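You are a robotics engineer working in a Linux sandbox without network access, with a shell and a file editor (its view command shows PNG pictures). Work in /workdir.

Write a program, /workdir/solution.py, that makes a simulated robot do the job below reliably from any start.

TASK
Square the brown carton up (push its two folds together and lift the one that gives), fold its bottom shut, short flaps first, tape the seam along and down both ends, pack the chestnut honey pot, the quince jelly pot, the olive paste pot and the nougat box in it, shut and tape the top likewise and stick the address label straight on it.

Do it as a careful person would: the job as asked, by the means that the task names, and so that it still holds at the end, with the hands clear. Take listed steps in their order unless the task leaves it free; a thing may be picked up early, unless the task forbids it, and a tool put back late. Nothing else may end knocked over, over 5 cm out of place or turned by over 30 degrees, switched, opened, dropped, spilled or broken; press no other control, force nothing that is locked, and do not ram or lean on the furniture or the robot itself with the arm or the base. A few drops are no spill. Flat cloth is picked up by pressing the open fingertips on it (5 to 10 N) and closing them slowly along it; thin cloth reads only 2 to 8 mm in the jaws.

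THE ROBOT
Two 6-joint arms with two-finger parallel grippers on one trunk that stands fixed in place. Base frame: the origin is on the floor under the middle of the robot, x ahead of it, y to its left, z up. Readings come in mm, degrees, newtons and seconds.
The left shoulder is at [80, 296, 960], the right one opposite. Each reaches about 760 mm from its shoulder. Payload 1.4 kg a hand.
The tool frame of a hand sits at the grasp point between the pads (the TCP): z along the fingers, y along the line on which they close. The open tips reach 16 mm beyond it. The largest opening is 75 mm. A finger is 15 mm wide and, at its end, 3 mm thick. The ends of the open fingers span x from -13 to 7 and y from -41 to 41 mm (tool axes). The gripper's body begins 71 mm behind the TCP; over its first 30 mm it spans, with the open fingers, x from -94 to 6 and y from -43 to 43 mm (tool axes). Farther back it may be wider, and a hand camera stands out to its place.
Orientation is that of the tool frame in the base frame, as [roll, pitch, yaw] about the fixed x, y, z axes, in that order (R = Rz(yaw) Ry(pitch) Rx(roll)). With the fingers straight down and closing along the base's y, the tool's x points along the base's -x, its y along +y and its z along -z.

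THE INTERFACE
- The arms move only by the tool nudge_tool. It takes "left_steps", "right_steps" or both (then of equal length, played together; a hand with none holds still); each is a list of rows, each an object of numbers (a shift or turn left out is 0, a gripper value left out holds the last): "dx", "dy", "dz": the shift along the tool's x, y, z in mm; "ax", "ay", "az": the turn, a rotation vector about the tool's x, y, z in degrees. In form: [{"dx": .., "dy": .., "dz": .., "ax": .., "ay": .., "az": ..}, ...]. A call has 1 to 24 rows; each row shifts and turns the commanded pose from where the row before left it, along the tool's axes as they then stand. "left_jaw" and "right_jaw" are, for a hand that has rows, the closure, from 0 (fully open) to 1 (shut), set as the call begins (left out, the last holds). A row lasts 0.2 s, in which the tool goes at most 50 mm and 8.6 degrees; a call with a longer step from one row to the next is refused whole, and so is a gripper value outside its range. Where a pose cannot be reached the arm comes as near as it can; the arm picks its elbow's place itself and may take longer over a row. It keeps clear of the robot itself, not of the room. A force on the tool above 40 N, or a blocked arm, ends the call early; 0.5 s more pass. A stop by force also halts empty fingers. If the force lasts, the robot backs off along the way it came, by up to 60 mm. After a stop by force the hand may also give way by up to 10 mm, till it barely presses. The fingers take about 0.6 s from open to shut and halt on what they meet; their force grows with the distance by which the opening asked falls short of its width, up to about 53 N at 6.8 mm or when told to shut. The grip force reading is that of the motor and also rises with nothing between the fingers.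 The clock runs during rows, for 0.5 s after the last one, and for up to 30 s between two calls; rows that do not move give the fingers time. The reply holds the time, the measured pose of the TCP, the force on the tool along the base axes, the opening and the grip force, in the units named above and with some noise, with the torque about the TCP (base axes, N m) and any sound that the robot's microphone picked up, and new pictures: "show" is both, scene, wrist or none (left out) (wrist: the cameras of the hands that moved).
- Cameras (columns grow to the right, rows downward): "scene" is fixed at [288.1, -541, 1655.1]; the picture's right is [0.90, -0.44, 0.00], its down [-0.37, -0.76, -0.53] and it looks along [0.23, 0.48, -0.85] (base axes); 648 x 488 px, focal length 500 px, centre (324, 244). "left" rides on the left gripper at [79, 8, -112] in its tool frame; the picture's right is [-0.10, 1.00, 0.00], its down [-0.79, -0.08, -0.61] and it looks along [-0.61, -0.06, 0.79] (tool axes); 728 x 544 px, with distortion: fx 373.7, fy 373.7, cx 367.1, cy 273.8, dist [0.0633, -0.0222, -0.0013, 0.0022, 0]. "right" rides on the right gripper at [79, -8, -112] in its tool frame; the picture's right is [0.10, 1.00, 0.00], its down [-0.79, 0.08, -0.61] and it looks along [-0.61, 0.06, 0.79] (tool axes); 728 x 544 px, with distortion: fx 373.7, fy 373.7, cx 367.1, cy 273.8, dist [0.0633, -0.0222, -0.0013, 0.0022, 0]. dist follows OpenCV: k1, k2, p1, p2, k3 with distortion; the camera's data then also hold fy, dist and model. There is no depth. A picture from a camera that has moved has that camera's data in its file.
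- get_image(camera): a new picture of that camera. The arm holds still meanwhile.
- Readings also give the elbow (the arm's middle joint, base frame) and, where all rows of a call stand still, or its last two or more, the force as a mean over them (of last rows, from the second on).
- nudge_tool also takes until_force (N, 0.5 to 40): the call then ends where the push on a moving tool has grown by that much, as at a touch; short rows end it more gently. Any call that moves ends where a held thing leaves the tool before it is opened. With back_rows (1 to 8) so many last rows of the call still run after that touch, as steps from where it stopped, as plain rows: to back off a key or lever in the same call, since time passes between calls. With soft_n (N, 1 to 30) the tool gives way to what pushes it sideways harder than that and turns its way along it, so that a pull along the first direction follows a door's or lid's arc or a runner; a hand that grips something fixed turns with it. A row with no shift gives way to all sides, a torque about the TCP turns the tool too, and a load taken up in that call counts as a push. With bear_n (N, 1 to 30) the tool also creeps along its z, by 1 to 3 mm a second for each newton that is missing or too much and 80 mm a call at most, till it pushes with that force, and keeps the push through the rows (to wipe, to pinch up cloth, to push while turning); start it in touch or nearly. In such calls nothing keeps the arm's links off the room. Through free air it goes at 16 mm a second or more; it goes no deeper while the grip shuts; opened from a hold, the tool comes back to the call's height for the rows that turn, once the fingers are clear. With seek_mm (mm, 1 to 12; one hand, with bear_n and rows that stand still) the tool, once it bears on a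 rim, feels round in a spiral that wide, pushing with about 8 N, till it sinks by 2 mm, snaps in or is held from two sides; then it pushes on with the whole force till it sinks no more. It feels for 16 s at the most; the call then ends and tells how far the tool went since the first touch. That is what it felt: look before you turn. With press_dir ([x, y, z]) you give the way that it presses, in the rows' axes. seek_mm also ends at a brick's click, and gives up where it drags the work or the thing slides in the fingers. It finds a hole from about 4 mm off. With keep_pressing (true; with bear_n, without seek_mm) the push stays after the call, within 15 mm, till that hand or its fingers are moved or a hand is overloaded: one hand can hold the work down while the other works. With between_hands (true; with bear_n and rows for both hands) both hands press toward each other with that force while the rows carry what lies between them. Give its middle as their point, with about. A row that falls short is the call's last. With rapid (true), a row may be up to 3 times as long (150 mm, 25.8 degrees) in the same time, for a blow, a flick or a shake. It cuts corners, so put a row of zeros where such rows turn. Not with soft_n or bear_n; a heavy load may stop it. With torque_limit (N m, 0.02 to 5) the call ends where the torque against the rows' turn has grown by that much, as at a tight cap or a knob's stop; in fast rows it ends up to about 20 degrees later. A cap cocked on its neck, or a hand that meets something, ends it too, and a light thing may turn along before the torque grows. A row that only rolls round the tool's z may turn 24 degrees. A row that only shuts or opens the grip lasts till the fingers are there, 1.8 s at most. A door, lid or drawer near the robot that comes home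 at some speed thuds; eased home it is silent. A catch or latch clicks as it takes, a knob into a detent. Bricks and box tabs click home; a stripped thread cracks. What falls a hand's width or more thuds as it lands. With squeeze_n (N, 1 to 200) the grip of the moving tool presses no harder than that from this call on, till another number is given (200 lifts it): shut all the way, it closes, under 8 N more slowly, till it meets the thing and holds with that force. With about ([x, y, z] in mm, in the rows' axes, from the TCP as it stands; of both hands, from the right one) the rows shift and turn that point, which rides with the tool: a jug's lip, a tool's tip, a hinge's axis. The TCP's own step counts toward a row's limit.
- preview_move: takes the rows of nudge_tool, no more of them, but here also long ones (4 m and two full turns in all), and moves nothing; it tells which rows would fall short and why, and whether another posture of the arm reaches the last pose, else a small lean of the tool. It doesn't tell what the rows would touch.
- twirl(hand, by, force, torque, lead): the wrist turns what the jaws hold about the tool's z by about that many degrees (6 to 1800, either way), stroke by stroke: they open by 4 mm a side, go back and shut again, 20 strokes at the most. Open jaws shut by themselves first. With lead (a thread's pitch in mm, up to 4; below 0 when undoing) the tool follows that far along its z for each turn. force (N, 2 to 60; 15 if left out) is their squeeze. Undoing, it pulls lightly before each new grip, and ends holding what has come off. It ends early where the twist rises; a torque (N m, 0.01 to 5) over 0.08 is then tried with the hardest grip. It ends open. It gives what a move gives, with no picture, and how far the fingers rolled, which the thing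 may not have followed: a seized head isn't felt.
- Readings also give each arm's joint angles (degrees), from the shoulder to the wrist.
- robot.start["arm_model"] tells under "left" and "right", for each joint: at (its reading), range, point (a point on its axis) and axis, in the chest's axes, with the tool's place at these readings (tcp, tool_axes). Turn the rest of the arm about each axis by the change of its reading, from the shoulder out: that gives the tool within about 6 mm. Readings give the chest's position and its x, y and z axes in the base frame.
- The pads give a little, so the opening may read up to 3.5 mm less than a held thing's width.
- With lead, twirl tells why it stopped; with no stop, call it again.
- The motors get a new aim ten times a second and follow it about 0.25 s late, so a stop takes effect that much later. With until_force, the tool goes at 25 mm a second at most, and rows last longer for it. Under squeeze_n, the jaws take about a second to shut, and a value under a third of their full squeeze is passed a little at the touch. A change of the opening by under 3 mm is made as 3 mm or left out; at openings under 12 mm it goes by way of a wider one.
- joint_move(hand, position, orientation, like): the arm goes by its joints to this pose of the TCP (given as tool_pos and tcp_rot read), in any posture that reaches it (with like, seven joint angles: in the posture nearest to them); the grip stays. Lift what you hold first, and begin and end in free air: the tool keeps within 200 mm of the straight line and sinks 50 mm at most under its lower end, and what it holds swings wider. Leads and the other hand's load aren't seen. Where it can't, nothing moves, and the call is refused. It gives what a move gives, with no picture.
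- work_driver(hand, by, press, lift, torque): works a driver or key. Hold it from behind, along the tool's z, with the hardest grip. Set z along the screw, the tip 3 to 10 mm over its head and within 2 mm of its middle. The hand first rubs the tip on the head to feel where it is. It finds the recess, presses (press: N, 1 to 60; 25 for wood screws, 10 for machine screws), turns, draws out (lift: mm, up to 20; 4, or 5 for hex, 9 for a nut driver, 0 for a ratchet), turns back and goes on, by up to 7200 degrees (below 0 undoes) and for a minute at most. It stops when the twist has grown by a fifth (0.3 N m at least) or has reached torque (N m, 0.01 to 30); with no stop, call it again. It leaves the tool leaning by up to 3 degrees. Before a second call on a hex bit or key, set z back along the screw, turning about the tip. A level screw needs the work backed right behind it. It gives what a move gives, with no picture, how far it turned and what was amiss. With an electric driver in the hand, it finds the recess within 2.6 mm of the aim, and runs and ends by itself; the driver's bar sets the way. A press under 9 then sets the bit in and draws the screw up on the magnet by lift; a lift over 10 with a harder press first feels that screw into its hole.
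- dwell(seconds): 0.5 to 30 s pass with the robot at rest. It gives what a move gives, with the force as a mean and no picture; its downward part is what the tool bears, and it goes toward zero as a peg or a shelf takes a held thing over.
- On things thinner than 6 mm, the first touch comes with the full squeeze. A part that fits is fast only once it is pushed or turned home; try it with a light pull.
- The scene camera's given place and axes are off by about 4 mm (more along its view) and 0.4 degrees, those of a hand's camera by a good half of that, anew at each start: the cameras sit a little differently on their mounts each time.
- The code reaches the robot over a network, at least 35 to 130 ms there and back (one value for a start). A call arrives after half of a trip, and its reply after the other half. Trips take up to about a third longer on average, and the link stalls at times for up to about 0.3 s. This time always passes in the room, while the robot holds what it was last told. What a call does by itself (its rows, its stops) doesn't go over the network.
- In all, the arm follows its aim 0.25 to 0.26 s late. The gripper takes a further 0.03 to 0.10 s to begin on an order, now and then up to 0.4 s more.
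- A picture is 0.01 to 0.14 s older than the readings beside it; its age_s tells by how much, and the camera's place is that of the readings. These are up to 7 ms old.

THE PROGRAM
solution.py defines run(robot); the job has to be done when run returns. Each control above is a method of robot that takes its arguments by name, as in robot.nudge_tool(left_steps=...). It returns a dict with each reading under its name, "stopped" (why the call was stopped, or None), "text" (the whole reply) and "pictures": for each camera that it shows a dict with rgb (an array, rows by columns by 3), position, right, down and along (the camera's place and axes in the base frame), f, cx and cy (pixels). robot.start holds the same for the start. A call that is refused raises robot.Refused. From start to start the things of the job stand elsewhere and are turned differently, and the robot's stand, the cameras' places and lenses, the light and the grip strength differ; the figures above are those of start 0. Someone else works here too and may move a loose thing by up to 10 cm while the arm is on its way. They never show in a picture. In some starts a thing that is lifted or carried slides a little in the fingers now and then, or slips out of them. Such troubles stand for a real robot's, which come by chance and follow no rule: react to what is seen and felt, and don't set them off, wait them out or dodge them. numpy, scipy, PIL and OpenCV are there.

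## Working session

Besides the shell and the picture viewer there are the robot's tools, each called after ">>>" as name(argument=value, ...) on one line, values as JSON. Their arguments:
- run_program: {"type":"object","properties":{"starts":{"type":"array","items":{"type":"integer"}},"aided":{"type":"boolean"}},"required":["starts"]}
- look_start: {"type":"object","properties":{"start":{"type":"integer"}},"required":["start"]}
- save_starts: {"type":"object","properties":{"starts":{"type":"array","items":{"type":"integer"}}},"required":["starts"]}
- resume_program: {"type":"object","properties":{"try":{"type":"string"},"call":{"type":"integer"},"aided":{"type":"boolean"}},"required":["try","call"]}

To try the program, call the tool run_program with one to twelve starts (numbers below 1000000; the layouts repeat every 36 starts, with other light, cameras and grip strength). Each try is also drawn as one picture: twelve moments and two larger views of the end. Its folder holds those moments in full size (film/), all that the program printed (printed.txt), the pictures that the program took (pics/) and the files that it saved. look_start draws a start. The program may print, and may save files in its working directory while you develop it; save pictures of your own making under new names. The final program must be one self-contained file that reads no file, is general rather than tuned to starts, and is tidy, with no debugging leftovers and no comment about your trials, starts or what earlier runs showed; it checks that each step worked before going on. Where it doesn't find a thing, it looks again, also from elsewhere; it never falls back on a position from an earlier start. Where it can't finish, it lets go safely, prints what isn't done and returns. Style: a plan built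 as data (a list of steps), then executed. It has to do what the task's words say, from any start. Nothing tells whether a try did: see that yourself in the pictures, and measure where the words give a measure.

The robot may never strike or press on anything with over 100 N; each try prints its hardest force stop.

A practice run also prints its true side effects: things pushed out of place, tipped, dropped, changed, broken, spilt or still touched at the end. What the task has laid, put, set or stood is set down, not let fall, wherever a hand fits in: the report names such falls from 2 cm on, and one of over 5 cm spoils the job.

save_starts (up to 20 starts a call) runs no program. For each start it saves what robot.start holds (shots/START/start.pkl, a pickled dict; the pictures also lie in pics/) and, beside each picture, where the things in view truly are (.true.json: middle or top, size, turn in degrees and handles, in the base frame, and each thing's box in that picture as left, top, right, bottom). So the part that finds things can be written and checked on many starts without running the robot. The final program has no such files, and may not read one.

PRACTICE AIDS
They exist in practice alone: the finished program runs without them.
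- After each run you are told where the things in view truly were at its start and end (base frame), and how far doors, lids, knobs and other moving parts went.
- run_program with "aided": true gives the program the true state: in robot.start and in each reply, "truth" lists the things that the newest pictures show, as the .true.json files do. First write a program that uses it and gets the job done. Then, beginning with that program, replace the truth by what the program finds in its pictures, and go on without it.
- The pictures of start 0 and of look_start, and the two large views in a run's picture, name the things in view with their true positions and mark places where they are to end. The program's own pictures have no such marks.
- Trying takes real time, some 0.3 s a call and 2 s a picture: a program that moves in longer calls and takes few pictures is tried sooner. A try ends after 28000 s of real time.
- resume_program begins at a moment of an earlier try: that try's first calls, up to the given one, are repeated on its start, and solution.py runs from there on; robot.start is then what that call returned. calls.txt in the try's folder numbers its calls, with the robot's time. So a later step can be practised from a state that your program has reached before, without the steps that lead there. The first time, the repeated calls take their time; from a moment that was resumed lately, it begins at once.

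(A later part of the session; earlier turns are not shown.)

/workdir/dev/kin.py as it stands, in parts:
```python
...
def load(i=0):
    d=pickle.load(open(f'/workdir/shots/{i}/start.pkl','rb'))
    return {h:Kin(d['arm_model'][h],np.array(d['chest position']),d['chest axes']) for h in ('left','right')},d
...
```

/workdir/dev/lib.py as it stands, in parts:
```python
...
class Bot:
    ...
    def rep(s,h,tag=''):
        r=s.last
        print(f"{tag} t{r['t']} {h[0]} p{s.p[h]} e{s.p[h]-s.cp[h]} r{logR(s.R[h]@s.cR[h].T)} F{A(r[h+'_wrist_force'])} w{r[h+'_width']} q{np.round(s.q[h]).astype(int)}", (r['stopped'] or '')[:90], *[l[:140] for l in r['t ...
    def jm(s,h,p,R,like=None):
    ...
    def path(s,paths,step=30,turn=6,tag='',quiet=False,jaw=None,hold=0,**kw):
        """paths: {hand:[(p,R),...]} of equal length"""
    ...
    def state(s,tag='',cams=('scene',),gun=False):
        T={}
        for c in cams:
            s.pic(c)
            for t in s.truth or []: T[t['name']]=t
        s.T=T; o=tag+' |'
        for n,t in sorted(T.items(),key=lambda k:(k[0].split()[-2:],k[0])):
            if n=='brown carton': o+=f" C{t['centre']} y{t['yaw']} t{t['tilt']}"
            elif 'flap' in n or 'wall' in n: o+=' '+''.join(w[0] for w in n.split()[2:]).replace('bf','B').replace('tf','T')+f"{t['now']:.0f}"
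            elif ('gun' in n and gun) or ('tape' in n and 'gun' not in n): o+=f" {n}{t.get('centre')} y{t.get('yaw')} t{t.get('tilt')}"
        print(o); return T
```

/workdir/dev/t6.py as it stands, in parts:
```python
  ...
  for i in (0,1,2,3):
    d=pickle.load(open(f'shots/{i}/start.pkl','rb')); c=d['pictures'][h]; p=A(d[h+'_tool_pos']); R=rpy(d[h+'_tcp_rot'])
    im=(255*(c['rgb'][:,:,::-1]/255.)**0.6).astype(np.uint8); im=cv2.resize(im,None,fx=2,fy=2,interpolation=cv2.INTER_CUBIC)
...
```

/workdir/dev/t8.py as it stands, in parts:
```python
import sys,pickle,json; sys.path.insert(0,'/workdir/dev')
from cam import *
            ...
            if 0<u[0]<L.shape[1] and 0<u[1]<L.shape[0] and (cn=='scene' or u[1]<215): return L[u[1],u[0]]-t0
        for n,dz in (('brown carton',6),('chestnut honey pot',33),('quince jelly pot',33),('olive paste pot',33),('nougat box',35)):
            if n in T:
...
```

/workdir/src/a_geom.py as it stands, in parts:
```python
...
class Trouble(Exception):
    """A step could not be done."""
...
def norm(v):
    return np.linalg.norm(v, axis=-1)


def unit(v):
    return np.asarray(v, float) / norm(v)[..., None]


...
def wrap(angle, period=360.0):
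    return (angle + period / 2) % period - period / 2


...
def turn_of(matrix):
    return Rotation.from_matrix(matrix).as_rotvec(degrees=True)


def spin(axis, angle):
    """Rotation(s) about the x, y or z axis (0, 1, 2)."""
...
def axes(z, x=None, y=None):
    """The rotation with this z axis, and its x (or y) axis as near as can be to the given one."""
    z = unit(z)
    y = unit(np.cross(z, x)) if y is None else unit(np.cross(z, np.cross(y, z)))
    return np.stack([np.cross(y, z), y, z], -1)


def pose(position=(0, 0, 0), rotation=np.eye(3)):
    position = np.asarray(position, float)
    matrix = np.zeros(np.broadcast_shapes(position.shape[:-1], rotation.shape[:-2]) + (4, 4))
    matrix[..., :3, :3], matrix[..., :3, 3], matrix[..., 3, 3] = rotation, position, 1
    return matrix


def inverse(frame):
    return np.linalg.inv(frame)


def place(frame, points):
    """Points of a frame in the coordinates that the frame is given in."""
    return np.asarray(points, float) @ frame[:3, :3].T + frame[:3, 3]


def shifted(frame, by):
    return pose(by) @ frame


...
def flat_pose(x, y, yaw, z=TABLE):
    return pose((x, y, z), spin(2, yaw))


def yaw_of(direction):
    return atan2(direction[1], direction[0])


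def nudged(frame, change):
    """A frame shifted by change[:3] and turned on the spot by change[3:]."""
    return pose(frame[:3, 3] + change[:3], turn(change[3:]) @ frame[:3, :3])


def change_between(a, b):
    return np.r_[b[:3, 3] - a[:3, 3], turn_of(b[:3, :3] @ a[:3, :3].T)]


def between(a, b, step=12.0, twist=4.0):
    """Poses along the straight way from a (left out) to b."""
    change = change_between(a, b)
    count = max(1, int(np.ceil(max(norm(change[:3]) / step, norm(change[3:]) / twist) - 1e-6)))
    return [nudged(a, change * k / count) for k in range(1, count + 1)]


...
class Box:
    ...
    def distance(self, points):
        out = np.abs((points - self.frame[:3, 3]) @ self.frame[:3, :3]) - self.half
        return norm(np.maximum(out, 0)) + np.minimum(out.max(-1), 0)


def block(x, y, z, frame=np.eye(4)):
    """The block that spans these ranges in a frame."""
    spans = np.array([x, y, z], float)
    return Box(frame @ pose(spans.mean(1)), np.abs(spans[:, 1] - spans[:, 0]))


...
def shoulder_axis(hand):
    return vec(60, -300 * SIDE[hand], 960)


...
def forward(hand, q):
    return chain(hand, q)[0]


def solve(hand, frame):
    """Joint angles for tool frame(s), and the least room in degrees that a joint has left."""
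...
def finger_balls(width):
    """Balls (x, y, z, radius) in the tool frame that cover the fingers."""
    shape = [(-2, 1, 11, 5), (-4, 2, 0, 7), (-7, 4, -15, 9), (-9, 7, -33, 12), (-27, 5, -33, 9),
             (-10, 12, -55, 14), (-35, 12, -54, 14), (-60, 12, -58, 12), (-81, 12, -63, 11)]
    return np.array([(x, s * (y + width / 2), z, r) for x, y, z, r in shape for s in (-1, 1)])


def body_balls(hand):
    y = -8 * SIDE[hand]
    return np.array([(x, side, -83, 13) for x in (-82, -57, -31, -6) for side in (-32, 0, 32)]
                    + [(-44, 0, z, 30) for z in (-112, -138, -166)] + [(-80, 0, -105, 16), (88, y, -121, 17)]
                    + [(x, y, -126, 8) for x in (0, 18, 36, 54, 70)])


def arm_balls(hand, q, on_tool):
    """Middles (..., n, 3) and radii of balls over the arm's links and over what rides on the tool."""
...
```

```bash
cd /workdir; cat > src/b_vision.py <<'E'


# ---------------------------------------------------------------- pictures

TABLE_TINT = vec(-0.23, -0.25)


def ramp(values, zero, one):
    return np.clip((values - zero) / (one - zero), 0, 1)


def log_colours(rgb):
    """Per pixel: log(red / green), log(blue / green), log(green)."""
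    level = np.log(cv2.GaussianBlur(rgb.astype(np.float32), (0, 0), 0.8) + 4)
    return np.dstack([level[..., 0] - level[..., 1], level[..., 2] - level[..., 1], level[..., 1]])


def colour_cast(rgb):
    """A camera's colour cast and brightness, taken from the green table."""
    colours = log_colours(rgb)
    green = (colours[..., 0] < -0.05) & (colours[..., 1] < -0.1) & (colours[..., 2] > 3.8)
    if green.mean() < 0.01:
        return vec(0, 0, 4.8)
    return np.median(colours[green], 0) - np.r_[TABLE_TINT, 0]


COLOURS = {
    'table': lambda r, b, v: ramp(r, -0.04, -0.14) * ramp(b, 0, -0.1) * ramp(v, -1.3, -0.9),
    'card': lambda r, b, v: (np.minimum(ramp(r, -0.2, 0.17), ramp(b, -0.1, -0.32)) * ramp(r, 0.5, 0.36)
                             * ramp(b, -0.85, -0.62) * ramp(v, -2.0, -1.3)),
    'red': lambda r, b, v: ramp(r, 0.1, 0.8) * ramp(b, -0.9, -0.55),
    'tape': lambda r, b, v: ramp(b, -0.45, -0.95) * ramp(r, 0.0, 0.25),
    'yellow': lambda r, b, v: np.minimum(ramp(r, -0.2, 0.1), ramp(b, -0.3, -0.55)),
    'white': lambda r, b, v: ramp(np.hypot(r, b), 0.3, 0.1) * ramp(v, -0.1, 0.4),
    'blue': lambda r, b, v: ramp(b - r, 0.15, 0.6),
    'dark': lambda r, b, v: ramp(v, -0.35, -0.8) * ramp(b, -0.25, -0.05) * ramp(b - r, 0.6, 0.4),
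}


def camera_frame(picture):
    axes_given = np.array([picture['right'], picture['down'], picture['along']], float).T
    return pose(picture['position'], Rotation.from_matrix(axes_given).as_matrix())


def own_hand_parts(width):
    """Convex parts of the gripper in the tool frame."""
    fingers = [[(x, s * (width / 2 + y), z) for x, y, z in
                [(-13, 0, 14), (7, 0, 14), (-13, 4, 14), (7, 4, 14), (5, 0, -68), (5, 28, -68), (5, 28, -55),
                 (-92, 0, -68), (-92, 28, -68), (-92, 0, -55), (-92, 28, -55)]] for s in (-1, 1)]
    return [np.array(finger, float) for finger in fingers] + [block((-94, 8), (-46, 46), (-112, -61)).corners()]


class View:
    """A picture free of distortion, with the camera's frame and the pixels that tell nothing."""

    def __init__(self, camera, picture, cast):
        self.camera, self.read = camera, camera_frame(picture)
        self.frame, self.q = self.read, None
        self.focal, self.centre = vec(picture['f'], picture.get('fy', picture['f'])), vec(picture['cx'], picture['cy'])
        self.rgb = np.ascontiguousarray(picture['rgb'])
        self.hidden = np.zeros(self.rgb.shape[:2], np.uint8)
        if 'dist' in picture:
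            lens = np.array([[self.focal[0], 0, self.centre[0]], [0, self.focal[1], self.centre[1]], [0, 0, 1]])
            self.rgb = cv2.undistort(self.rgb, lens, np.array(picture['dist'], float))
            inside = cv2.undistort(255 - self.hidden, lens, np.array(picture['dist'], float))
            self.hidden = cv2.dilate((inside < 250).astype(np.uint8), np.ones((5, 5)))
        self.colours = log_colours(self.rgb) - cast.astype(np.float32)
        self.likeness = {}

    def like(self, colour):
        if colour not in self.likeness:
            self.likeness[colour] = COLOURS[colour](*np.moveaxis(self.colours, 2, 0)).astype(np.float32)
        return self.likeness[colour]

    def local(self, points, frame=None):
        frame = self.frame if frame is None else frame
        return (np.asarray(points, float) - frame[:3, 3]) @ frame[:3, :3]

    def project(self, points, frame=None):
        local = self.local(points, frame)
        return local[..., :2] / np.maximum(local[..., 2:], 8) * self.focal + self.centre

    def ray(self, pixels):
        flat = (np.asarray(pixels, float) - self.centre) / self.focal
        return unit(np.concatenate([flat, np.ones(flat.shape[:-1] + (1,))], -1) @ self.frame[:3, :3].T)

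    def on_level(self, pixels, z):
        ray = self.ray(pixels)
        return self.frame[:3, 3] + ray * (z - self.frame[2, 3]) / ray[..., 2:]

    def outline(self, parts, frame=None, grow=0):
        mask = np.zeros_like(self.hidden)
        for part in parts:
            if self.local(part, frame)[:, 2].max() > 8:
                hull = cv2.convexHull(np.clip(self.project(part, frame) * 8, -2e5, 2e5).astype(np.int32))
                cv2.fillConvexPoly(mask, hull, 1, shift=3)
        return cv2.dilate(mask, np.ones((2 * grow + 1,) * 2)) if grow else mask

    def hide_balls(self, middles, radii):
        for pixel, depth, radius in zip(self.project(middles), self.local(middles)[:, 2], radii):
            if depth > radius + 20 and np.abs(pixel).max() < 3000:
                cv2.circle(self.hidden, tuple(int(p) for p in pixel), int((radius + 5) * self.focal[0] / depth), 1, -1)

    def at(self, image, pixels, outside=0.0, order=1):
        return map_coordinates(image, [pixels[..., 1], pixels[..., 0]], order=order, cval=outside)

    def sees(self, points):
        return (self.at(self.hidden, self.project(points), 1, 0) == 0) & (self.local(points)[..., 2] > 20)

    def sample(self, colour, points):
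        """How much of the colour shows at these points; 0 where they can't be seen."""
        return self.at(self.like(colour), self.project(points)) * self.sees(points)


def rim_samples(view, frame, parts, hidden, gap):
    """Points along the outline of convex parts: (corner, corner, share), their pixels and outward normals."""
    corners, pairs, first = view.project(np.vstack(parts), frame), [], 0
    ahead = view.local(np.vstack(parts), frame)[:, 2] > 15
    for part in parts:
        hull = first + cv2.convexHull(corners[first:first + len(part)].astype(np.float32), returnPoints=False).ravel()
        if ahead[hull].all() and len(hull) > 2:
            pairs += list(zip(hull, np.roll(hull, -1)))
        first += len(part)
    pairs = np.array(pairs, int).reshape(-1, 2)
    counts = np.clip(norm(corners[pairs[:, 1]] - corners[pairs[:, 0]]) / gap + 0.7, 0, 40).astype(int)
    a, b = np.repeat(pairs, counts, 0).T
    share = np.concatenate([(np.arange(n) + 0.5) / n for n in counts if n] or [[]])[:, None]
    points = np.vstack(parts)
    pixels = view.project(points[a] * (1 - share) + points[b] * share, frame)
    along = unit(corners[b] - corners[a])
    normals = np.c_[along[:, 1], -along[:, 0]]
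    covered = view.outline(parts, frame)
    free = view.at(hidden, pixels, 1, 0) == 0
    for out in (1.6, 5):
        free &= view.at(covered, pixels + out * normals, 1, 0) == 0
    return a[free], b[free], share[free], pixels[free], normals[free]


def find_steps(view, image, hidden, pixels, normals, reach, width=3):
    """Where the image drops most along each normal: distance in pixels, and size of the drop."""
    steps = np.arange(-reach - width, reach + width + 1)
    lines = pixels[:, None] + steps[None, :, None] * normals[:, None]
    values, blind = view.at(image, lines), view.at(hidden, lines, 1, 0)
    count = 2 * reach + 1
    drop = sum(values[:, width - k:][:, :count] - values[:, width + k:][:, :count] for k in range(1, width + 1)) / width
    drop[(blind[:, :count] + blind[:, 2 * width:]) > 0] = 0
    best = np.clip((drop * (1 - 0.3 * (steps[width:-width] / reach) ** 2)).argmax(1), 1, count - 2)
    before, peak, after = (drop[np.arange(len(best)), best + k] for k in (-1, 0, 1))
    return best - reach + np.clip(0.5 * (before - after) / np.minimum(before - 2 * peak + after, -1e-6), -1, 1), peak


class Fit:
    """Fits the outlines of a model to pictures.

    shape(values) gives {colour: convex parts}. Each camera may also lie a little off its frame. With
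    sway, the cameras' frames depend on further unknowns: sway(view, extra) gives the frame.
    """

    def __init__(self, shape, guess, spread, views, reach=24, screens=(), sway=None, extra_spread=(), gap=12):
        self.shape, self.views, self.gap = shape, views, gap
        self.sway = sway or (lambda view, extra: view.frame)
        self.own, self.shared = len(guess), len(guess) + len(extra_spread)
        slack = [vec(1, 1, 1, .2, .2, .2) if sway else vec(2.5, 2.5, 2.5, .5, .5, .5) for _ in views]
        self.prior = np.r_[guess, np.zeros(len(extra_spread) + 6 * len(views))]
        self.spread = np.concatenate([spread, extra_spread] + slack)
        self.all = self.prior.copy()
        self.hidden = [view.hidden | view.outline(screens, grow=2) for view in views]
        for radius in [r for r in (48, 36, 24, 24, 16, 16, 10, 10, 6, 4, 4) if r <= reach]:
            self.improve(radius)
        self.values, self.extra = self.all[:self.own], self.all[self.own:self.shared]

    def frame(self, index, values=None):
        values = self.all if values is None else values
        return nudged(self.sway(self.views[index], values[self.own:self.shared]), values[self.shared + 6 * index:][:6])

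    def improve(self, radius):
        tiny, unit_steps = 1e-3, np.eye(len(self.all))
        shapes = [self.shape(self.all[:self.own] + tiny * step[:self.own]) for step in unit_steps[:self.own]]
        shape, slopes, misses, looked = self.shape(self.all[:self.own]), [], [], 0
        for index, view in enumerate(self.views):
            frame = self.frame(index)
            others = [*range(self.own, self.shared), *range(self.shared + 6 * index, self.shared + 6 * index + 6)]
            frames = [self.frame(index, self.all + tiny * unit_steps[k]) for k in others]
            for colour, parts in shape.items():
                a, b, share, pixels, normals = rim_samples(view, frame, parts, self.hidden[index], self.gap)
                miss, drop = find_steps(view, view.like(colour), self.hidden[index], pixels, normals, radius)
                good, looked = drop > 0.3, looked + len(a)

                def across(model, camera):
                    points = np.vstack(model[colour])
                    moved = view.project(points[a] * (1 - share) + points[b] * share, camera) - pixels
                    return (moved * normals).sum(1)[good] / tiny
                slope = np.zeros((good.sum(), len(self.all)))
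                slope[:, :self.own] = np.transpose([across(model, frame) for model in shapes])
                slope[:, others] = np.transpose([across(shape, camera) for camera in frames])
                slopes.append(slope)
                misses.append(miss[good])
        slope, miss, scale = np.vstack(slopes), np.concatenate(misses), max(radius / 4, 0.9)
        change, stiffness = np.zeros(len(self.all)), self.spread ** -2.0
        for soften in (3, 1.5, 1, 1):
            weight = 1 / (1 + ((miss - slope @ change) / (scale * soften)) ** 2) / (2 * scale) ** 2
            system = slope.T @ (slope * weight[:, None]) + np.diag(stiffness)
            change = np.linalg.solve(system, slope.T @ (weight * miss) + stiffness * (self.prior - self.all))
        self.all = self.all + change
        self.matched = int((np.abs(miss - slope @ change) < 2).sum())
        self.quality = self.matched / max(looked, 1)
        self.doubt = np.sqrt(np.diag(np.linalg.inv(system)))[:self.own]
E
cat > src/c_rig.py <<'E'


# ---------------------------------------------------------------- the robot

class Arm:
    """What is known of one arm. True joint angles are the readings plus offset."""

    def __init__(self, hand, start):
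        self.hand, self.offset, self.load = hand, np.zeros(6), np.zeros((0, 4))
        self.note(start)
        self.aim = self.read
        self.mount = inverse(self.read) @ camera_frame(start['pictures'][hand])

    def note(self, reply):
        rotation = Rotation.from_euler('xyz', reply[self.hand + '_tcp_rot'], degrees=True).as_matrix()
        self.read = pose(reply[self.hand + '_tool_pos'], rotation)
        self.width, self.force = reply[self.hand + '_width'], np.array(reply[self.hand + '_wrist_force'])

    @property
    def q(self):
        return solve(self.hand, self.read)[0] + self.offset

    @property
    def q_goal(self):
        return solve(self.hand, self.aim)[0] + self.offset

    @property
    def tool(self):
        return forward(self.hand, self.q)

    @property
    def goal(self):
        return forward(self.hand, self.q_goal)

    @property
    def lag(self):
        return self.goal[:3, 3] - self.tool[:3, 3]

    def balls(self, q=None, width=None, fingers=True):
        riding = [body_balls(self.hand), self.load] + [finger_balls(self.width if width is None else width)] * fingers
        return arm_balls(self.hand, self.q if q is None else q, np.vstack(riding))

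    def reach(self, frames):
        """True joint angles for tool frames, and the room that the joints have left."""
        q, room = solve(self.hand, frames)
        return q, np.minimum(room, np.minimum(q - self.offset - LIMITS[:, 0], LIMITS[:, 1] - q + self.offset).min(-1))


def row_between(a, b):
    step = inverse(a) @ b
    numbers = np.r_[step[:3, 3], turn_of(step[:3, :3])]
    return {key: round(float(n), 4) for key, n in zip(('dx', 'dy', 'dz', 'ax', 'ay', 'az'), numbers)}


class Rig:
    """Moves the arms, takes pictures and keeps the blocks that stand for the things around."""

    def __init__(self, robot):
        self.robot, self.random = robot, np.random.default_rng(0)
        self.arms = {hand: Arm(hand, robot.start) for hand in HANDS}
        self.casts = {name: colour_cast(picture['rgb']) for name, picture in robot.start['pictures'].items()}
        self.scene_error = np.zeros(6)
        self.things = {}

    def __getitem__(self, hand):
        return self.arms[hand]

    # ---- seeing

    def picture(self, camera):
        view = View(camera, self.robot.get_image(camera=camera)['pictures'][camera], self.casts[camera])
        if camera in HANDS:
            arm = self[camera]
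            view.q = solve(camera, view.read @ inverse(arm.mount))[0]
            view.hidden |= view.outline(own_hand_parts(arm.width), arm.mount, grow=8)
        view.frame = self.camera_pose(view)
        for hand in HANDS:
            if hand != camera:
                view.hide_balls(*self[hand].balls())
        view.hidden |= view.outline([box.corners() for box in TRUNK[:1]], grow=2) * (view.frame[0, 3] < 400)
        return view

    def camera_pose(self, view, extra=np.zeros(18)):
        """A camera's true frame; extra is added to both arms' offsets and to the scene camera's error."""
        if view.q is None:
            return nudged(view.read, self.scene_error + extra[12:])
        arm = self[view.camera]
        return forward(arm.hand, view.q + arm.offset + extra[6 * HANDS.index(arm.hand):][:6]) @ arm.mount

    # ---- keeping clear

    def clearance(self, hand, q, skip=(), width=None, fingers=True, other=None):
        """Least distance from an arm at q (..., 6) to the things, the table, the trunk and the other arm."""
        middles, radii = self[hand].balls(q, width, fingers)
        gap = np.full(middles.shape[:-1], np.inf) if 'table' in skip else middles[..., 2] - TABLE
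        for name, boxes in [('trunk', TRUNK), *self.things.items()]:
            if name not in skip:
                for box in boxes:
                    gap = np.minimum(gap, box.distance(middles))
        if 'other' not in skip:
            theirs, their_radii = self[LEFT if hand == RIGHT else RIGHT].balls(other)
            square = ((middles ** 2).sum(-1)[..., None] + (theirs ** 2).sum(-1)[..., None, :]
                      - 2 * middles @ np.swapaxes(theirs, -1, -2))
            gap = np.minimum(gap, (np.sqrt(np.maximum(square, 0)) - their_radii).min(-1) - 8)
        own = norm(middles[..., 10:, None, :] - middles[..., None, :3, :]) - radii[:3]
        base = norm(middles[..., 10:, :] - shoulder_axis(hand) + 20 * Z) - 70
        gap[..., 10:] = np.minimum(gap[..., 10:], np.minimum(own.min(-1), base))
        return (gap - radii).min(-1)

    def joint_line(self, hand, a, b, step, twist):
        """Joint angles along the line from a (left out) to b, so close that each is one row's way."""
        frames = forward(hand, np.linspace(a, b, 9))
        shift = norm(np.diff(frames[:, :3, 3], axis=0)).max()
        angle = norm(turn_of(np.swapaxes(frames[:-1, :3, :3], 1, 2) @ frames[1:, :3, :3])).max()
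        return np.linspace(a, b, max(1, int(np.ceil(8 * max(shift / step, angle / twist)))) + 1)[1:]

    def route(self, hand, goal, margin=22.0, skip=(), tries=250):
        """Joint angles of waypoints on a clear way to the goal; None if no way is found."""
        arm = self[hand]
        ends = np.array([arm.q_goal, goal])
        tight = np.minimum(self.clearance(hand, ends, skip) - 2, margin)

        def clear(a, b):
            line = self.joint_line(hand, a, b, 15, 5)
            away = np.abs(line[:, None] - ends).max(-1)
            need = np.minimum(margin, (tight + np.maximum(away - 2, 0) * 0.8).min(-1))
            return (self.clearance(hand, line, skip) >= need).all()

        def shortcut(points):
            kept = [0]
            while kept[-1] < len(points) - 1:
                kept.append(next(k for k in range(len(points) - 1, kept[-1], -1)
                                 if k == kept[-1] + 1 or clear(points[kept[-1]], points[k])))
            return [points[k] for k in kept[1:]]
        if clear(*ends):
            return [goal]
        trees = [[[end]] for end in ends]
        for attempt in range(tries):
            side = attempt % 2
            branch = trees[side][self.random.integers(len(trees[side])) if attempt > 7 else 0]
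            tool = forward(hand, branch[-1])
            back = self.random.uniform(20, 130) * unit(Z * self.random.uniform(0, 2) - tool[:3, 2]
                                                       + self.random.normal(0, 0.6, 3) * (attempt > 1))
            point, room = arm.reach(shifted(tool, back))
            if room < 2 or attempt % 6 > 3:
                point = branch[-1] + self.random.uniform(0, 0.5) * (HOME - branch[-1]) + self.random.normal(0, 9, 6)
                point = np.clip(point, LIMITS[:, 0] + 8, LIMITS[:, 1] - 8)
            if clear(branch[-1], point):
                trees[side].append(branch + [point])
                for far in sorted(trees[1 - side], key=lambda b: norm(b[-1] - point))[:3]:
                    if clear(point, far[-1]):
                        halves = (trees[0][-1], far) if side == 0 else (far, trees[1][-1])
                        return shortcut(halves[0] + halves[1][::-1])
        return None

    # ---- moving

    def play(self, rows, jaws=None, hold=0, **options):
        """Runs the arms through true joint angles, a row each. Returns why they stopped, or None."""
        count = max(len(line) for line in rows.values()) + hold
        aims = {}
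        for hand, line in rows.items():
            frames = [self[hand].aim] + [forward(hand, q - self[hand].offset) for q in line]
            aims[hand] = frames + frames[-1:] * (count + 1 - len(frames))
        for first in range(0, count, 24):
            arguments = dict(options)
            for hand, frames in aims.items():
                part = frames[first:first + 25]
                arguments[hand + '_steps'] = [row_between(a, b) for a, b in zip(part, part[1:])]
                if jaws and hand in jaws:
                    arguments[hand + '_jaw'] = float(np.clip(1 - jaws[hand] / 75, 0, 1))
            reply = self.robot.nudge_tool(**arguments)
            for arm in self.arms.values():
                arm.note(reply)
            self.reply = reply
            for hand, frames in aims.items():
                self[hand].aim = self[hand].read if reply['stopped'] else frames[min(first + 24, count)]
            if reply['stopped']:
                return reply['stopped']
        return None

    def move(self, ways, step=20.0, twist=6.0, **options):
        """Moves hands in straight lines through tool frames, side by side; each hand has as many."""
        ways = {hand: [self[hand].goal] + list(np.reshape(way, (-1, 4, 4))) for hand, way in ways.items()}
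        frames = {hand: [] for hand in ways}
        for k in range(1, len(next(iter(ways.values())))):
            count = max(len(between(way[k - 1], way[k], step, twist)) for way in ways.values())
            for hand, way in ways.items():
                change = change_between(way[k - 1], way[k])
                frames[hand] += [nudged(way[k - 1], change * n / count) for n in range(1, count + 1)]
        rows = {}
        for hand in ways:
            rows[hand], room = self[hand].reach(np.array(frames[hand]))
            if room.min() < 0:
                raise Trouble(f'the {hand} hand does not reach {frames[hand][room.argmin()][:3, 3].round()}')
        return self.play(rows, **options)

    def shift(self, hand, by, **options):
        return self.move({hand: shifted(self[hand].goal, by)}, **options)

    def grip(self, hand, width, hold=3, **options):
        return self.play({hand: []}, jaws={hand: width}, hold=hold, **options)

    def travel(self, hand, target, step=36.0, twist=8.0, margin=22.0, skip=(), **options):
        """Takes a hand to a tool frame or to joint angles, around what is in the way."""
        arm = self[hand]
        goal, room = (target, 0) if np.ndim(target) == 1 else arm.reach(target)
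        if room < 0:
            raise Trouble(f'the {hand} hand does not reach {target[:3, 3].round()}')
        for _ in range(3):
            points = self.route(hand, goal, margin, skip) or self.route(hand, goal, margin / 3, skip, 500)
            if points is None:
                raise Trouble(f'no clear way for the {hand} hand')
            points = [arm.q_goal] + points
            line = np.vstack([self.joint_line(hand, a, b, step, twist) for a, b in zip(points, points[1:])])
            if not self.play({hand: line}, **options):
                return
        raise Trouble(f'the {hand} hand is held up on its way')

    def settle(self, targets, within=1.5):
        """Takes out what is left between where the hands are and where they should be."""
        for _ in range(2):
            errors = {hand: change_between(self[hand].tool, target) for hand, target in targets.items()}
            if all(norm(e[:3]) < within and norm(e[3:]) < within / 2 for e in errors.values()):
                break
            limit = vec(8, 8, 8, 2.5, 2.5, 2.5)
            self.move({hand: nudged(self[hand].goal, np.clip(0.8 * e, -limit, limit)) for hand, e in errors.items()})

    def look(self, hand, target, direction=-Z, distance=350.0, roll=None, pixel=(367, 150), margin=30.0, firm=1.0):
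        """A picture of the target from a clear place, as near as can be to the given line of sight."""
        arm, count = self[hand], 2500
        sight = unit(unit(direction) + self.random.normal(0, 1, (count, 3)) * self.random.uniform(0, 0.5, (count, 1)))
        far = distance * self.random.uniform(0.8, 1.3, count)
        own_sight = arm.mount[:3, :3] @ vec((pixel[0] - 367) / 374, (pixel[1] - 274) / 374, 1)
        rotation = axes(sight, self.random.normal(0, 1, (count, 3))) @ axes(own_sight, X).T
        q, room = arm.reach(pose(target - sight * far[:, None] - rotation @ arm.mount[:3, 3], rotation))
        cost = firm * np.degrees(np.arccos(np.clip(sight @ unit(direction), -1, 1))) + 40 * np.abs(np.log(far / distance))
        cost += 0.04 * np.abs(q - arm.q).sum(1) if roll is None else 0.3 * np.abs(q[:, 5] - roll)
        order = [k for k in np.argsort(cost) if room[k] > 6 and 25 < q[k, 4] < 155][:150]
        free = [k for k, gap in zip(order, self.clearance(hand, q[order])) if gap > margin] if order else []
        for k in free[:4]:
            if self.route(hand, q[k], tries=60) is not None:
                self.travel(hand, q[k], hold=2)
                return self.picture(hand)
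        return None

    def park(self, hand, **options):
        self.travel(hand, HOME, **options)


HOME = vec(-25, -15, 110, 72, 90, 0)
E
cat > src/d_carton.py <<'E'


# ---------------------------------------------------------------- the carton

LENGTH, WIDTH, CARD, FLAP = 220.0, 160.0, 3.5, 81.0
HINGE = (50.5, 47.0, 50.5, 47.0)
FRONT, LEFT_END, BACK, RIGHT_END = range(4)
BOTTOM, TOP = 0, 1
FLAT = 2.0


class Carton:
    """Own axes: x to its left end, y from front wall to back wall, z to its top, from the tube's middle.

    opened is the angle between front wall and left end; flaps[BOTTOM or TOP][wall] is 90 when shut.
    """

    def __init__(self, frame, opened=FLAT, flaps=None):
        self.frame, self.opened = frame, opened
        self.flaps = np.zeros((2, 4)) if flaps is None else np.array(flaps, float)

    @staticmethod
    def lying(x, y, yaw, opened=FLAT, flaps=None):
        """On its front wall, whose middle is at x, y; yaw is the way that its top points."""
        front = flat_pose(x, y, yaw, TABLE + CARD) @ pose(rotation=axes(X, Y))
        return Carton(front @ pose(vec(-cos(opened), sin(opened), 0) * WIDTH / 2), opened, flaps)

    def folds(self):
        side = vec(-cos(self.opened), sin(self.opened), 0) * WIDTH
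        front = np.array([-X, X]) * LENGTH / 2
        return np.vstack([front, front[::-1] + side]) - side / 2

    def boxes(self):
        """Four walls, four bottom flaps, four top flaps."""
        folds, walls, flaps = self.folds(), [], ([], [])
        for k in range(4):
            a, b = folds[k], folds[(k + 1) % 4]
            along = unit(b - a)
            out = np.cross(along, Z)
            middle = (a + b) / 2 + out * CARD / 2
            walls.append(Box(self.frame @ pose(middle, axes(Z, along)), (norm(b - a), CARD, 2 * HINGE[k])))
            for end, up in ((BOTTOM, -Z), (TOP, Z)):
                reach = up * cos(self.flaps[end, k]) - out * sin(self.flaps[end, k])
                frame = pose(middle + up * HINGE[k] + reach * FLAP / 2, axes(reach, along))
                flaps[end].append(Box(self.frame @ frame, (norm(b - a) - 6, CARD, FLAP)))
        return walls + flaps[BOTTOM] + flaps[TOP]

    def parts(self):
        return [box.corners() for box in self.boxes()]

    def spot(self):
        """x, y of the front wall's middle and the yaw, when it lies on that wall."""
        return np.r_[place(self.frame, self.folds()[:2].mean(0))[:2], yaw_of(self.frame[:3, 2])]


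def table_map(views, colour, z, cell=6.0):
    """A plan of the table: above 0 where the colour shows at height z, below 0 where bare table does."""
    xs, ys = np.arange(100, 900, cell), np.arange(-800, 550, cell)
    grid = np.stack([*np.meshgrid(xs, ys, indexing='ij'), np.full((len(xs), len(ys)), z)], -1)
    score = sum(view.sample(colour, grid) - view.sample('table', grid) for view in views)
    return grid, (score / np.maximum(sum(view.sees(grid).astype(int) for view in views), 1)).astype(np.float32)


def best_rectangle(grid, score, size, rim, yaws):
    """x, y, yaw and score of the rectangle that is fullest inside and emptiest around."""
    cell = grid[1, 0, 0] - grid[0, 0, 0]
    steps = np.arange(-(count := int((norm(size) / 2 + rim) / cell) + 1), count + 1) * cell
    offsets, best = np.stack(np.meshgrid(steps, steps, indexing='ij'), -1), (0, 0, 0, -np.inf)
    for yaw in yaws:
        out = (np.abs(offsets @ spin(2, yaw)[:2, :2]) - np.asarray(size) / 2).max(-1)
        inside, around = out < 0, (out > 0) & (out < rim)
        fits = cv2.filter2D(score, -1, (inside / inside.sum() - 0.6 * around / around.sum()).astype(np.float32),
                            borderType=cv2.BORDER_CONSTANT)
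        where = np.unravel_index(fits.argmax(), fits.shape)
        if fits[where] > best[3]:
            best = (*grid[where][:2], yaw, fits[where])
    return best


def flat_shape(values):
    return {'card': Carton.lying(*values).parts()}


def spot_flat_carton(views):
    """A first guess at where the flat carton lies; None if it does not show."""
    x, y, yaw, score = best_rectangle(*table_map(views, 'card', TABLE + 9), (262, 380), 30, range(-90, 90, 3))
    return vec(x - 80 * sin(yaw), y + 80 * cos(yaw), yaw) if score > 0.5 else None


def right_way_round(spot, views):
    """The flat carton's outline is the same both ways round; the slots between its flaps are not."""
    frame, darkness = flat_pose(*spot, TABLE + 11), []
    for slot in (-50, -110):
        points = place(frame, [[[s * x, slot + y, 0] for s in (-1, 1) for x in range(62, 124, 6)]
                               for y in range(-16, 17, 2)])
        depth = 0.0
        for view in views:
            seen = view.sees(points).all(0)
            if seen.sum() > 3:
                level = view.at(view.colours[..., 2], view.project(points))[:, seen].mean(1)
                depth += (np.median(level) - level.min()) * seen.sum()
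        darkness.append(depth)
    if darkness[0] >= darkness[1]:
        return spot
    return np.r_[place(frame, [0, -160, 0])[:2], wrap(spot[2] + 180)]
E
cat > src/e_job.py <<'E'


# ---------------------------------------------------------------- the job

class Job:
    def __init__(self, robot):
        self.rig = Rig(robot)
        self.carton = None

    def keep(self, carton):
        self.carton = carton
        self.rig.things['carton'] = carton.boxes()

    def survey(self):
        """Finds the flat carton and, from pictures of it, how far the joints are off their readings."""
        rig = self.rig
        rig.things['unknown'] = [block((170, 1000), (-800, 600), (TABLE, TABLE + 110)),
                                 block((640, 1000), (-600, 200), (TABLE, 1050))]
        for hand in HANDS:
            self.synchronise(hand)
        views = [rig.picture(hand) for hand in HANDS]
        for hand in HANDS:
            rig.park(hand)
        views.append(rig.picture('scene'))
        spot = spot_flat_carton(views)
        for y in (-150, -350, 50):
            if spot is None:
                views += filter(None, [rig.look(RIGHT if y < 0 else LEFT, vec(430, y, TABLE), X * 0.3 - Z, 420)])
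                spot = spot_flat_carton(views)
        if spot is None:
            raise Trouble('the flat carton is not to be seen')
        middle = Carton.lying(*spot).frame[:3, 3]
        for hand in HANDS:
            outward = unit((middle - shoulder_axis(hand)) * vec(1, 1, 0))
            for lean, roll in ((0.3, 0), (0.2, 80), (0.9, 25), (0.3, -80)):
                views += filter(None, [rig.look(hand, middle, outward * lean - Z, 370, roll, (367, 165))])
            rig.park(hand)
        spread = np.r_[np.tile([1, 1, 1, 2, 2, 2], 2), 3, 3, 3, .4, .4, .4]
        for _ in range(2):
            fit = Fit(flat_shape, spot, (30, 30, 6), views, 48, sway=rig.camera_pose, extra_spread=spread)
            for view in views:
                view.frame = rig.camera_pose(view, fit.extra)
            spot = right_way_round(fit.values, views)
            if norm(spot - fit.values) < 1:
                break
        if fit.quality < 0.5:
            raise Trouble('what was taken for the flat carton does not have its shape')
        rig[LEFT].offset, rig[RIGHT].offset, rig.scene_error = fit.extra.reshape(3, 6)
        self.keep(Carton.lying(*spot))
        self.views, self.fit = views, fit

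    def synchronise(self, hand):
        """Makes the commanded pose known by asking for the pose where the hand is."""
        arm = self.rig[hand]
        angles = Rotation.from_matrix(arm.aim[:3, :3]).as_euler('xyz', degrees=True)
        try:
            arm.note(self.rig.robot.joint_move(hand=hand, position=arm.aim[:3, 3].tolist(), orientation=angles.tolist(),
                                               like=np.insert(solve(hand, arm.aim)[0], 2, 0).tolist()))
        except self.rig.robot.Refused:
            pass
E
cat > dev/build.py <<'E'
import glob
def build(out='/workdir/dev/main.py'):
    open(out,'w').write(''.join(open(f).read() for f in sorted(glob.glob('/workdir/src/[a-z]_*.py'))))
if __name__=='__main__': build()
E
cat > dev/dv.py <<'E'
"""development harness: checkpoints, logging"""
import sys, pickle, os, time, traceback, gzip
sys.path.insert(0,'/workdir/dev')
from main import *
import main
np.set_printoptions(precision=1,suppress=True,linewidth=220)
class Proxy:
    def __init__(s,r,n=0): s._r=r; s.n=n; s.start=r.start; s.Refused=r.Refused; s.truth={}; s.t=0; s.fresh={}
    def __getattr__(s,k):
        f=getattr(s._r,k)
        def g(**kw):
            r=f(**kw); s.n+=1; s.t=r.get('t',s.t)
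            if r.get('truth'): s.fresh={t['name']:t for t in r['truth']}; s.truth.update(s.fresh)
            if r.get('stopped'): print(f'  STOP#{s.n}',r['stopped'][:110])
            for l in r.get('text','').split('\n'):
                if not l.startswith(('left_','right_','t:','chest','left joints','right joints','stopped','taken','force stops','stops so')) and l.strip() and 'stops so far' not in l: print(f'  #{s.n}',l[:150])
            return r
        return g
def state(job,tag='',cams=('scene',),gun=False,names=()):
    rb=job.rig.robot; T={}; vs=[]
    for c in cams: vs.append(job.rig.picture(c)); T.update(rb.fresh)
    o=f'{tag} #{rb.n} |'
    for n,t in sorted(T.items(),key=lambda k:(k[0].split()[-2:],k[0])):
        if n=='brown carton': o+=f" C{[int(v) for v in t['centre']]} y{t['yaw']:.0f} t{t['tilt']}"
        elif 'flap' in n or 'wall' in n:
            if n.endswith(('right wall','back wall')) and 'brown carton left wall' in T: continue
            o+=' '+''.join(w[0] for w in n.split()[2:]).replace('bf','B').replace('tf','T')+f"{t['now']:.0f}"
        elif ('gun' in n and gun) or ('tape' in n and 'gun' not in n) or any(k in n for k in names): o+=f" {n[:10]}{t.get('centre')} y{t.get('yaw')} t{t.get('tilt')}"
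    print(o); return vs
def rep(job,h,tag=''):
    a=job.rig[h]; e=change_between(a.tool,a.goal)
    print(f'{tag} {h[0]} p{a.tool[:3,3]} lag{e[:3]} {e[3:]} F{a.force} w{a.width} q{a.q.round().astype(int)}')
def save(job,name):
    rb=job.rig.robot; job.rig.robot=None; keep={k:job.__dict__.pop(k) for k in ('views','fit') if k in job.__dict__}
    pickle.dump((job,rb.n,rb.truth),open(f'ck_{name}.pkl','wb')); job.rig.robot=rb; job.__dict__.update(keep); print(f'== {name} call {rb.n} t{rb.t}')
def restore(robot,run,name):
    job,n,truth=pickle.load(open(f'/workdir/runs/{run}/ck_{name}.pkl','rb')); job.rig.robot=Proxy(robot,n); job.rig.robot.truth=truth; return job
def begin(robot):
    rb=Proxy(robot); rb.truth={t['name']:t for t in robot.start.get('truth',[])}; return Job(rb)
def dump(obj,name):
    for v in obj.get('views',[]): v.likeness={}; v.colours=v.colours.astype(np.float16)
    pickle.dump(obj,open(name,'wb'))
    for v in obj.get('views',[]): v.colours=v.colours.astype(np.float32)
def undump(name):
    obj=pickle.load(open(name,'rb'))
    for v in obj.get('views',[]): v.colours=v.colours.astype(np.float32)
    return obj
def draw(view,parts=(),frame=None,col=(255,0,255),im=None,wire=False):
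    if im is None:
        im=view.rgb[:,:,::-1].copy(); cv2.drawContours(im,cv2.findContours(view.hidden,1,1)[0],-1,(255,255,0),1)
    if wire:
        for p in parts: cv2.polylines(im,[cv2.convexHull(np.clip(view.project(p,frame)*8,-2e5,2e5).astype(np.int32))],True,col,1,shift=3)
    elif len(parts): cv2.drawContours(im,cv2.findContours(view.outline(parts,frame),1,1)[0],-1,col,1)
    return im
E
python3 dev/build.py; cat > solution.py <<'E'
import sys; sys.path.insert(0,'/workdir/dev')
from dv import *
def run(robot):
    job=begin(robot); t=time.process_time()
    job.survey(); f=job.fit
    print(job.carton.spot(),f.quality,f.doubt,f.extra,len(job.views),time.process_time()-t)
    dump(dict(views=job.views,truth=job.rig.robot.truth,spot=job.carton.spot()),'survey.pkl'); save(job,'survey')
E
df -h /workdir | tail -1
```

```text
/dev/vda        252G  1.9G   80G   3% /
```

>>> run_program(starts=[5], aided=true)

```text
start 5: the program ran to its end; ended at 51 s after 26 calls; force stops 0; side effects: none; picture: runs/010_start5/film.png
truly, at the start (base frame, mm): brown carton middle [368.0, -72.0, 722.0], turned -85.0 degrees; chestnut honey pot middle [424.0, 147.0, 753.0], turned -100.0 degrees; brown carton inside top [324.0, -76.0, 803.0], turned -85.0 degrees; quince jelly pot middle [435.0, 317.0, 753.0], turned -91.0 degrees; olive paste pot middle [496.0, 233.0, 753.0], turned 62.0 degrees; nougat box middle [328.0, 273.0, 755.0], turned -130.0 degrees; address label middle [591.0, 113.0, 795.0], turned -116.0 degrees; brown carton left bottom flap middle [279.0, -49.0, 728.0], turned to 0.0 degrees (shut 90.0, open 0.0); brown carton front bottom flap middle [277.0, -79.0, 722.0], turned to 0.0 degrees (shut 90.0, open 0.0); brown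 carton left wall middle [366.0, -42.0, 728.0], turned to 2.0 degrees (shut 90.0, open 0.0); brown carton left top flap middle [453.0, -35.0, 728.0], turned to 0.0 degrees (shut 90.0, open 0.0); brown carton back bottom flap middle [290.0, -239.0, 731.0], turned to 0.0 degrees (shut 90.0, open 0.0); brown carton front top flap middle [459.0, -65.0, 722.0], turned to 0.0 degrees (shut 90.0, open 0.0); brown carton back wall middle [381.0, -232.0, 731.0], turned to 178.0 degrees (shut 90.0, open 0.0); brown carton right bottom flap middle [296.0, -269.0, 725.0], turned to -0.0 degrees (shut 90.0, open 0.0); brown carton right wall middle [383.0, -262.0, 725.0], turned to 2.0 degrees (shut 90.0, open 0.0)
truly, at the end (base frame, mm): brown carton middle [368.0, -72.0, 722.0], turned -85.0 degrees; chestnut honey pot middle [424.0, 147.0, 753.0], turned -100.0 degrees; brown carton inside top [324.0, -76.0, 803.0], turned -85.0 degrees; quince jelly pot middle [435.0, 317.0, 753.0], turned -91.0 degrees; olive paste pot middle [496.0, 233.0, 753.0], turned 62.0 degrees; nougat box middle [328.0, 273.0, 755.0], turned -130.0 degrees; address label middle [591.0, 113.0, 795.0], turned -116.0 degrees; brown carton back bottom flap middle [290.0, -239.0, 731.0], turned to 0.0 degrees (shut 90.0, open 0.0); brown carton right wall middle [383.0, -262.0, 725.0], turned to 2.0 degrees (shut 90.0, open 0.0); brown carton back wall middle [381.0, -232.0, 731.0], turned to 178.0 degrees (shut 90.0, open 0.0); red tape gun middle [481.0, -507.0, 749.0], turned 15.0 degrees; brown carton right top flap middle [470.0, -255.0, 725.0], turned to -0.0 degrees (shut 90.0, open 0.0); brown carton back top flap middle [472.0, -224.0, 731.0], turned to 0.0 degrees (shut 90.0, open 0.0);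 brown carton front bottom flap middle [277.0, -79.0, 722.0], turned to 0.0 degrees (shut 90.0, open 0.0); brown carton left bottom flap middle [279.0, -49.0, 728.0], turned to 0.0 degrees (shut 90.0, open 0.0)
truly, parts that move: brown carton left bottom flap turns from 90 (shut) to 0 (open) degrees: 0 at the start, 0 to 0 on the way, 0 at the end; brown carton front bottom flap turns from 90 (shut) to 0 (open) degrees: 0 at the start, 0 to 0 on the way, 0 at the end; brown carton left wall turns from 90 (shut) to 0 (open) degrees: 2 at the start, 2 to 2 on the way, 2 at the end; brown carton left top flap turns from 90 (shut) to 0 (open) degrees: 0 at the start, 0 to 0 on the way, 0 at the end; brown carton back bottom flap turns from 90 (shut) to 0 (open) degrees: 0 at the start, 0 to 0 on the way, 0 at the end; brown carton front top flap turns from 90 (shut) to 0 (open) degrees: 0 at the start, 0 to 0 on the way, 0 at the end; brown carton back wall turns from 90 (shut) to 0 (open) degrees: 178 at the start, 178 to 178 on the way, 178 at the end; brown carton right bottom flap turns from 90 (shut) to 0 (open) degrees: -0 at the start, -0 to -0 on the way, -0 at the end
[355.8 -77.5   3.2] 0.9903961584633854 [1.3 1.5 0.3] [ 2.7 -0.1  0.3 -0.5  2.9  0.8 -1.7  0.6  1.1  2.4  0.1  2.6 -1.6  1.3 -1.5 -0.1  0.5 -0.1] 11 1.426837787
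== survey call 26 t50.5
```

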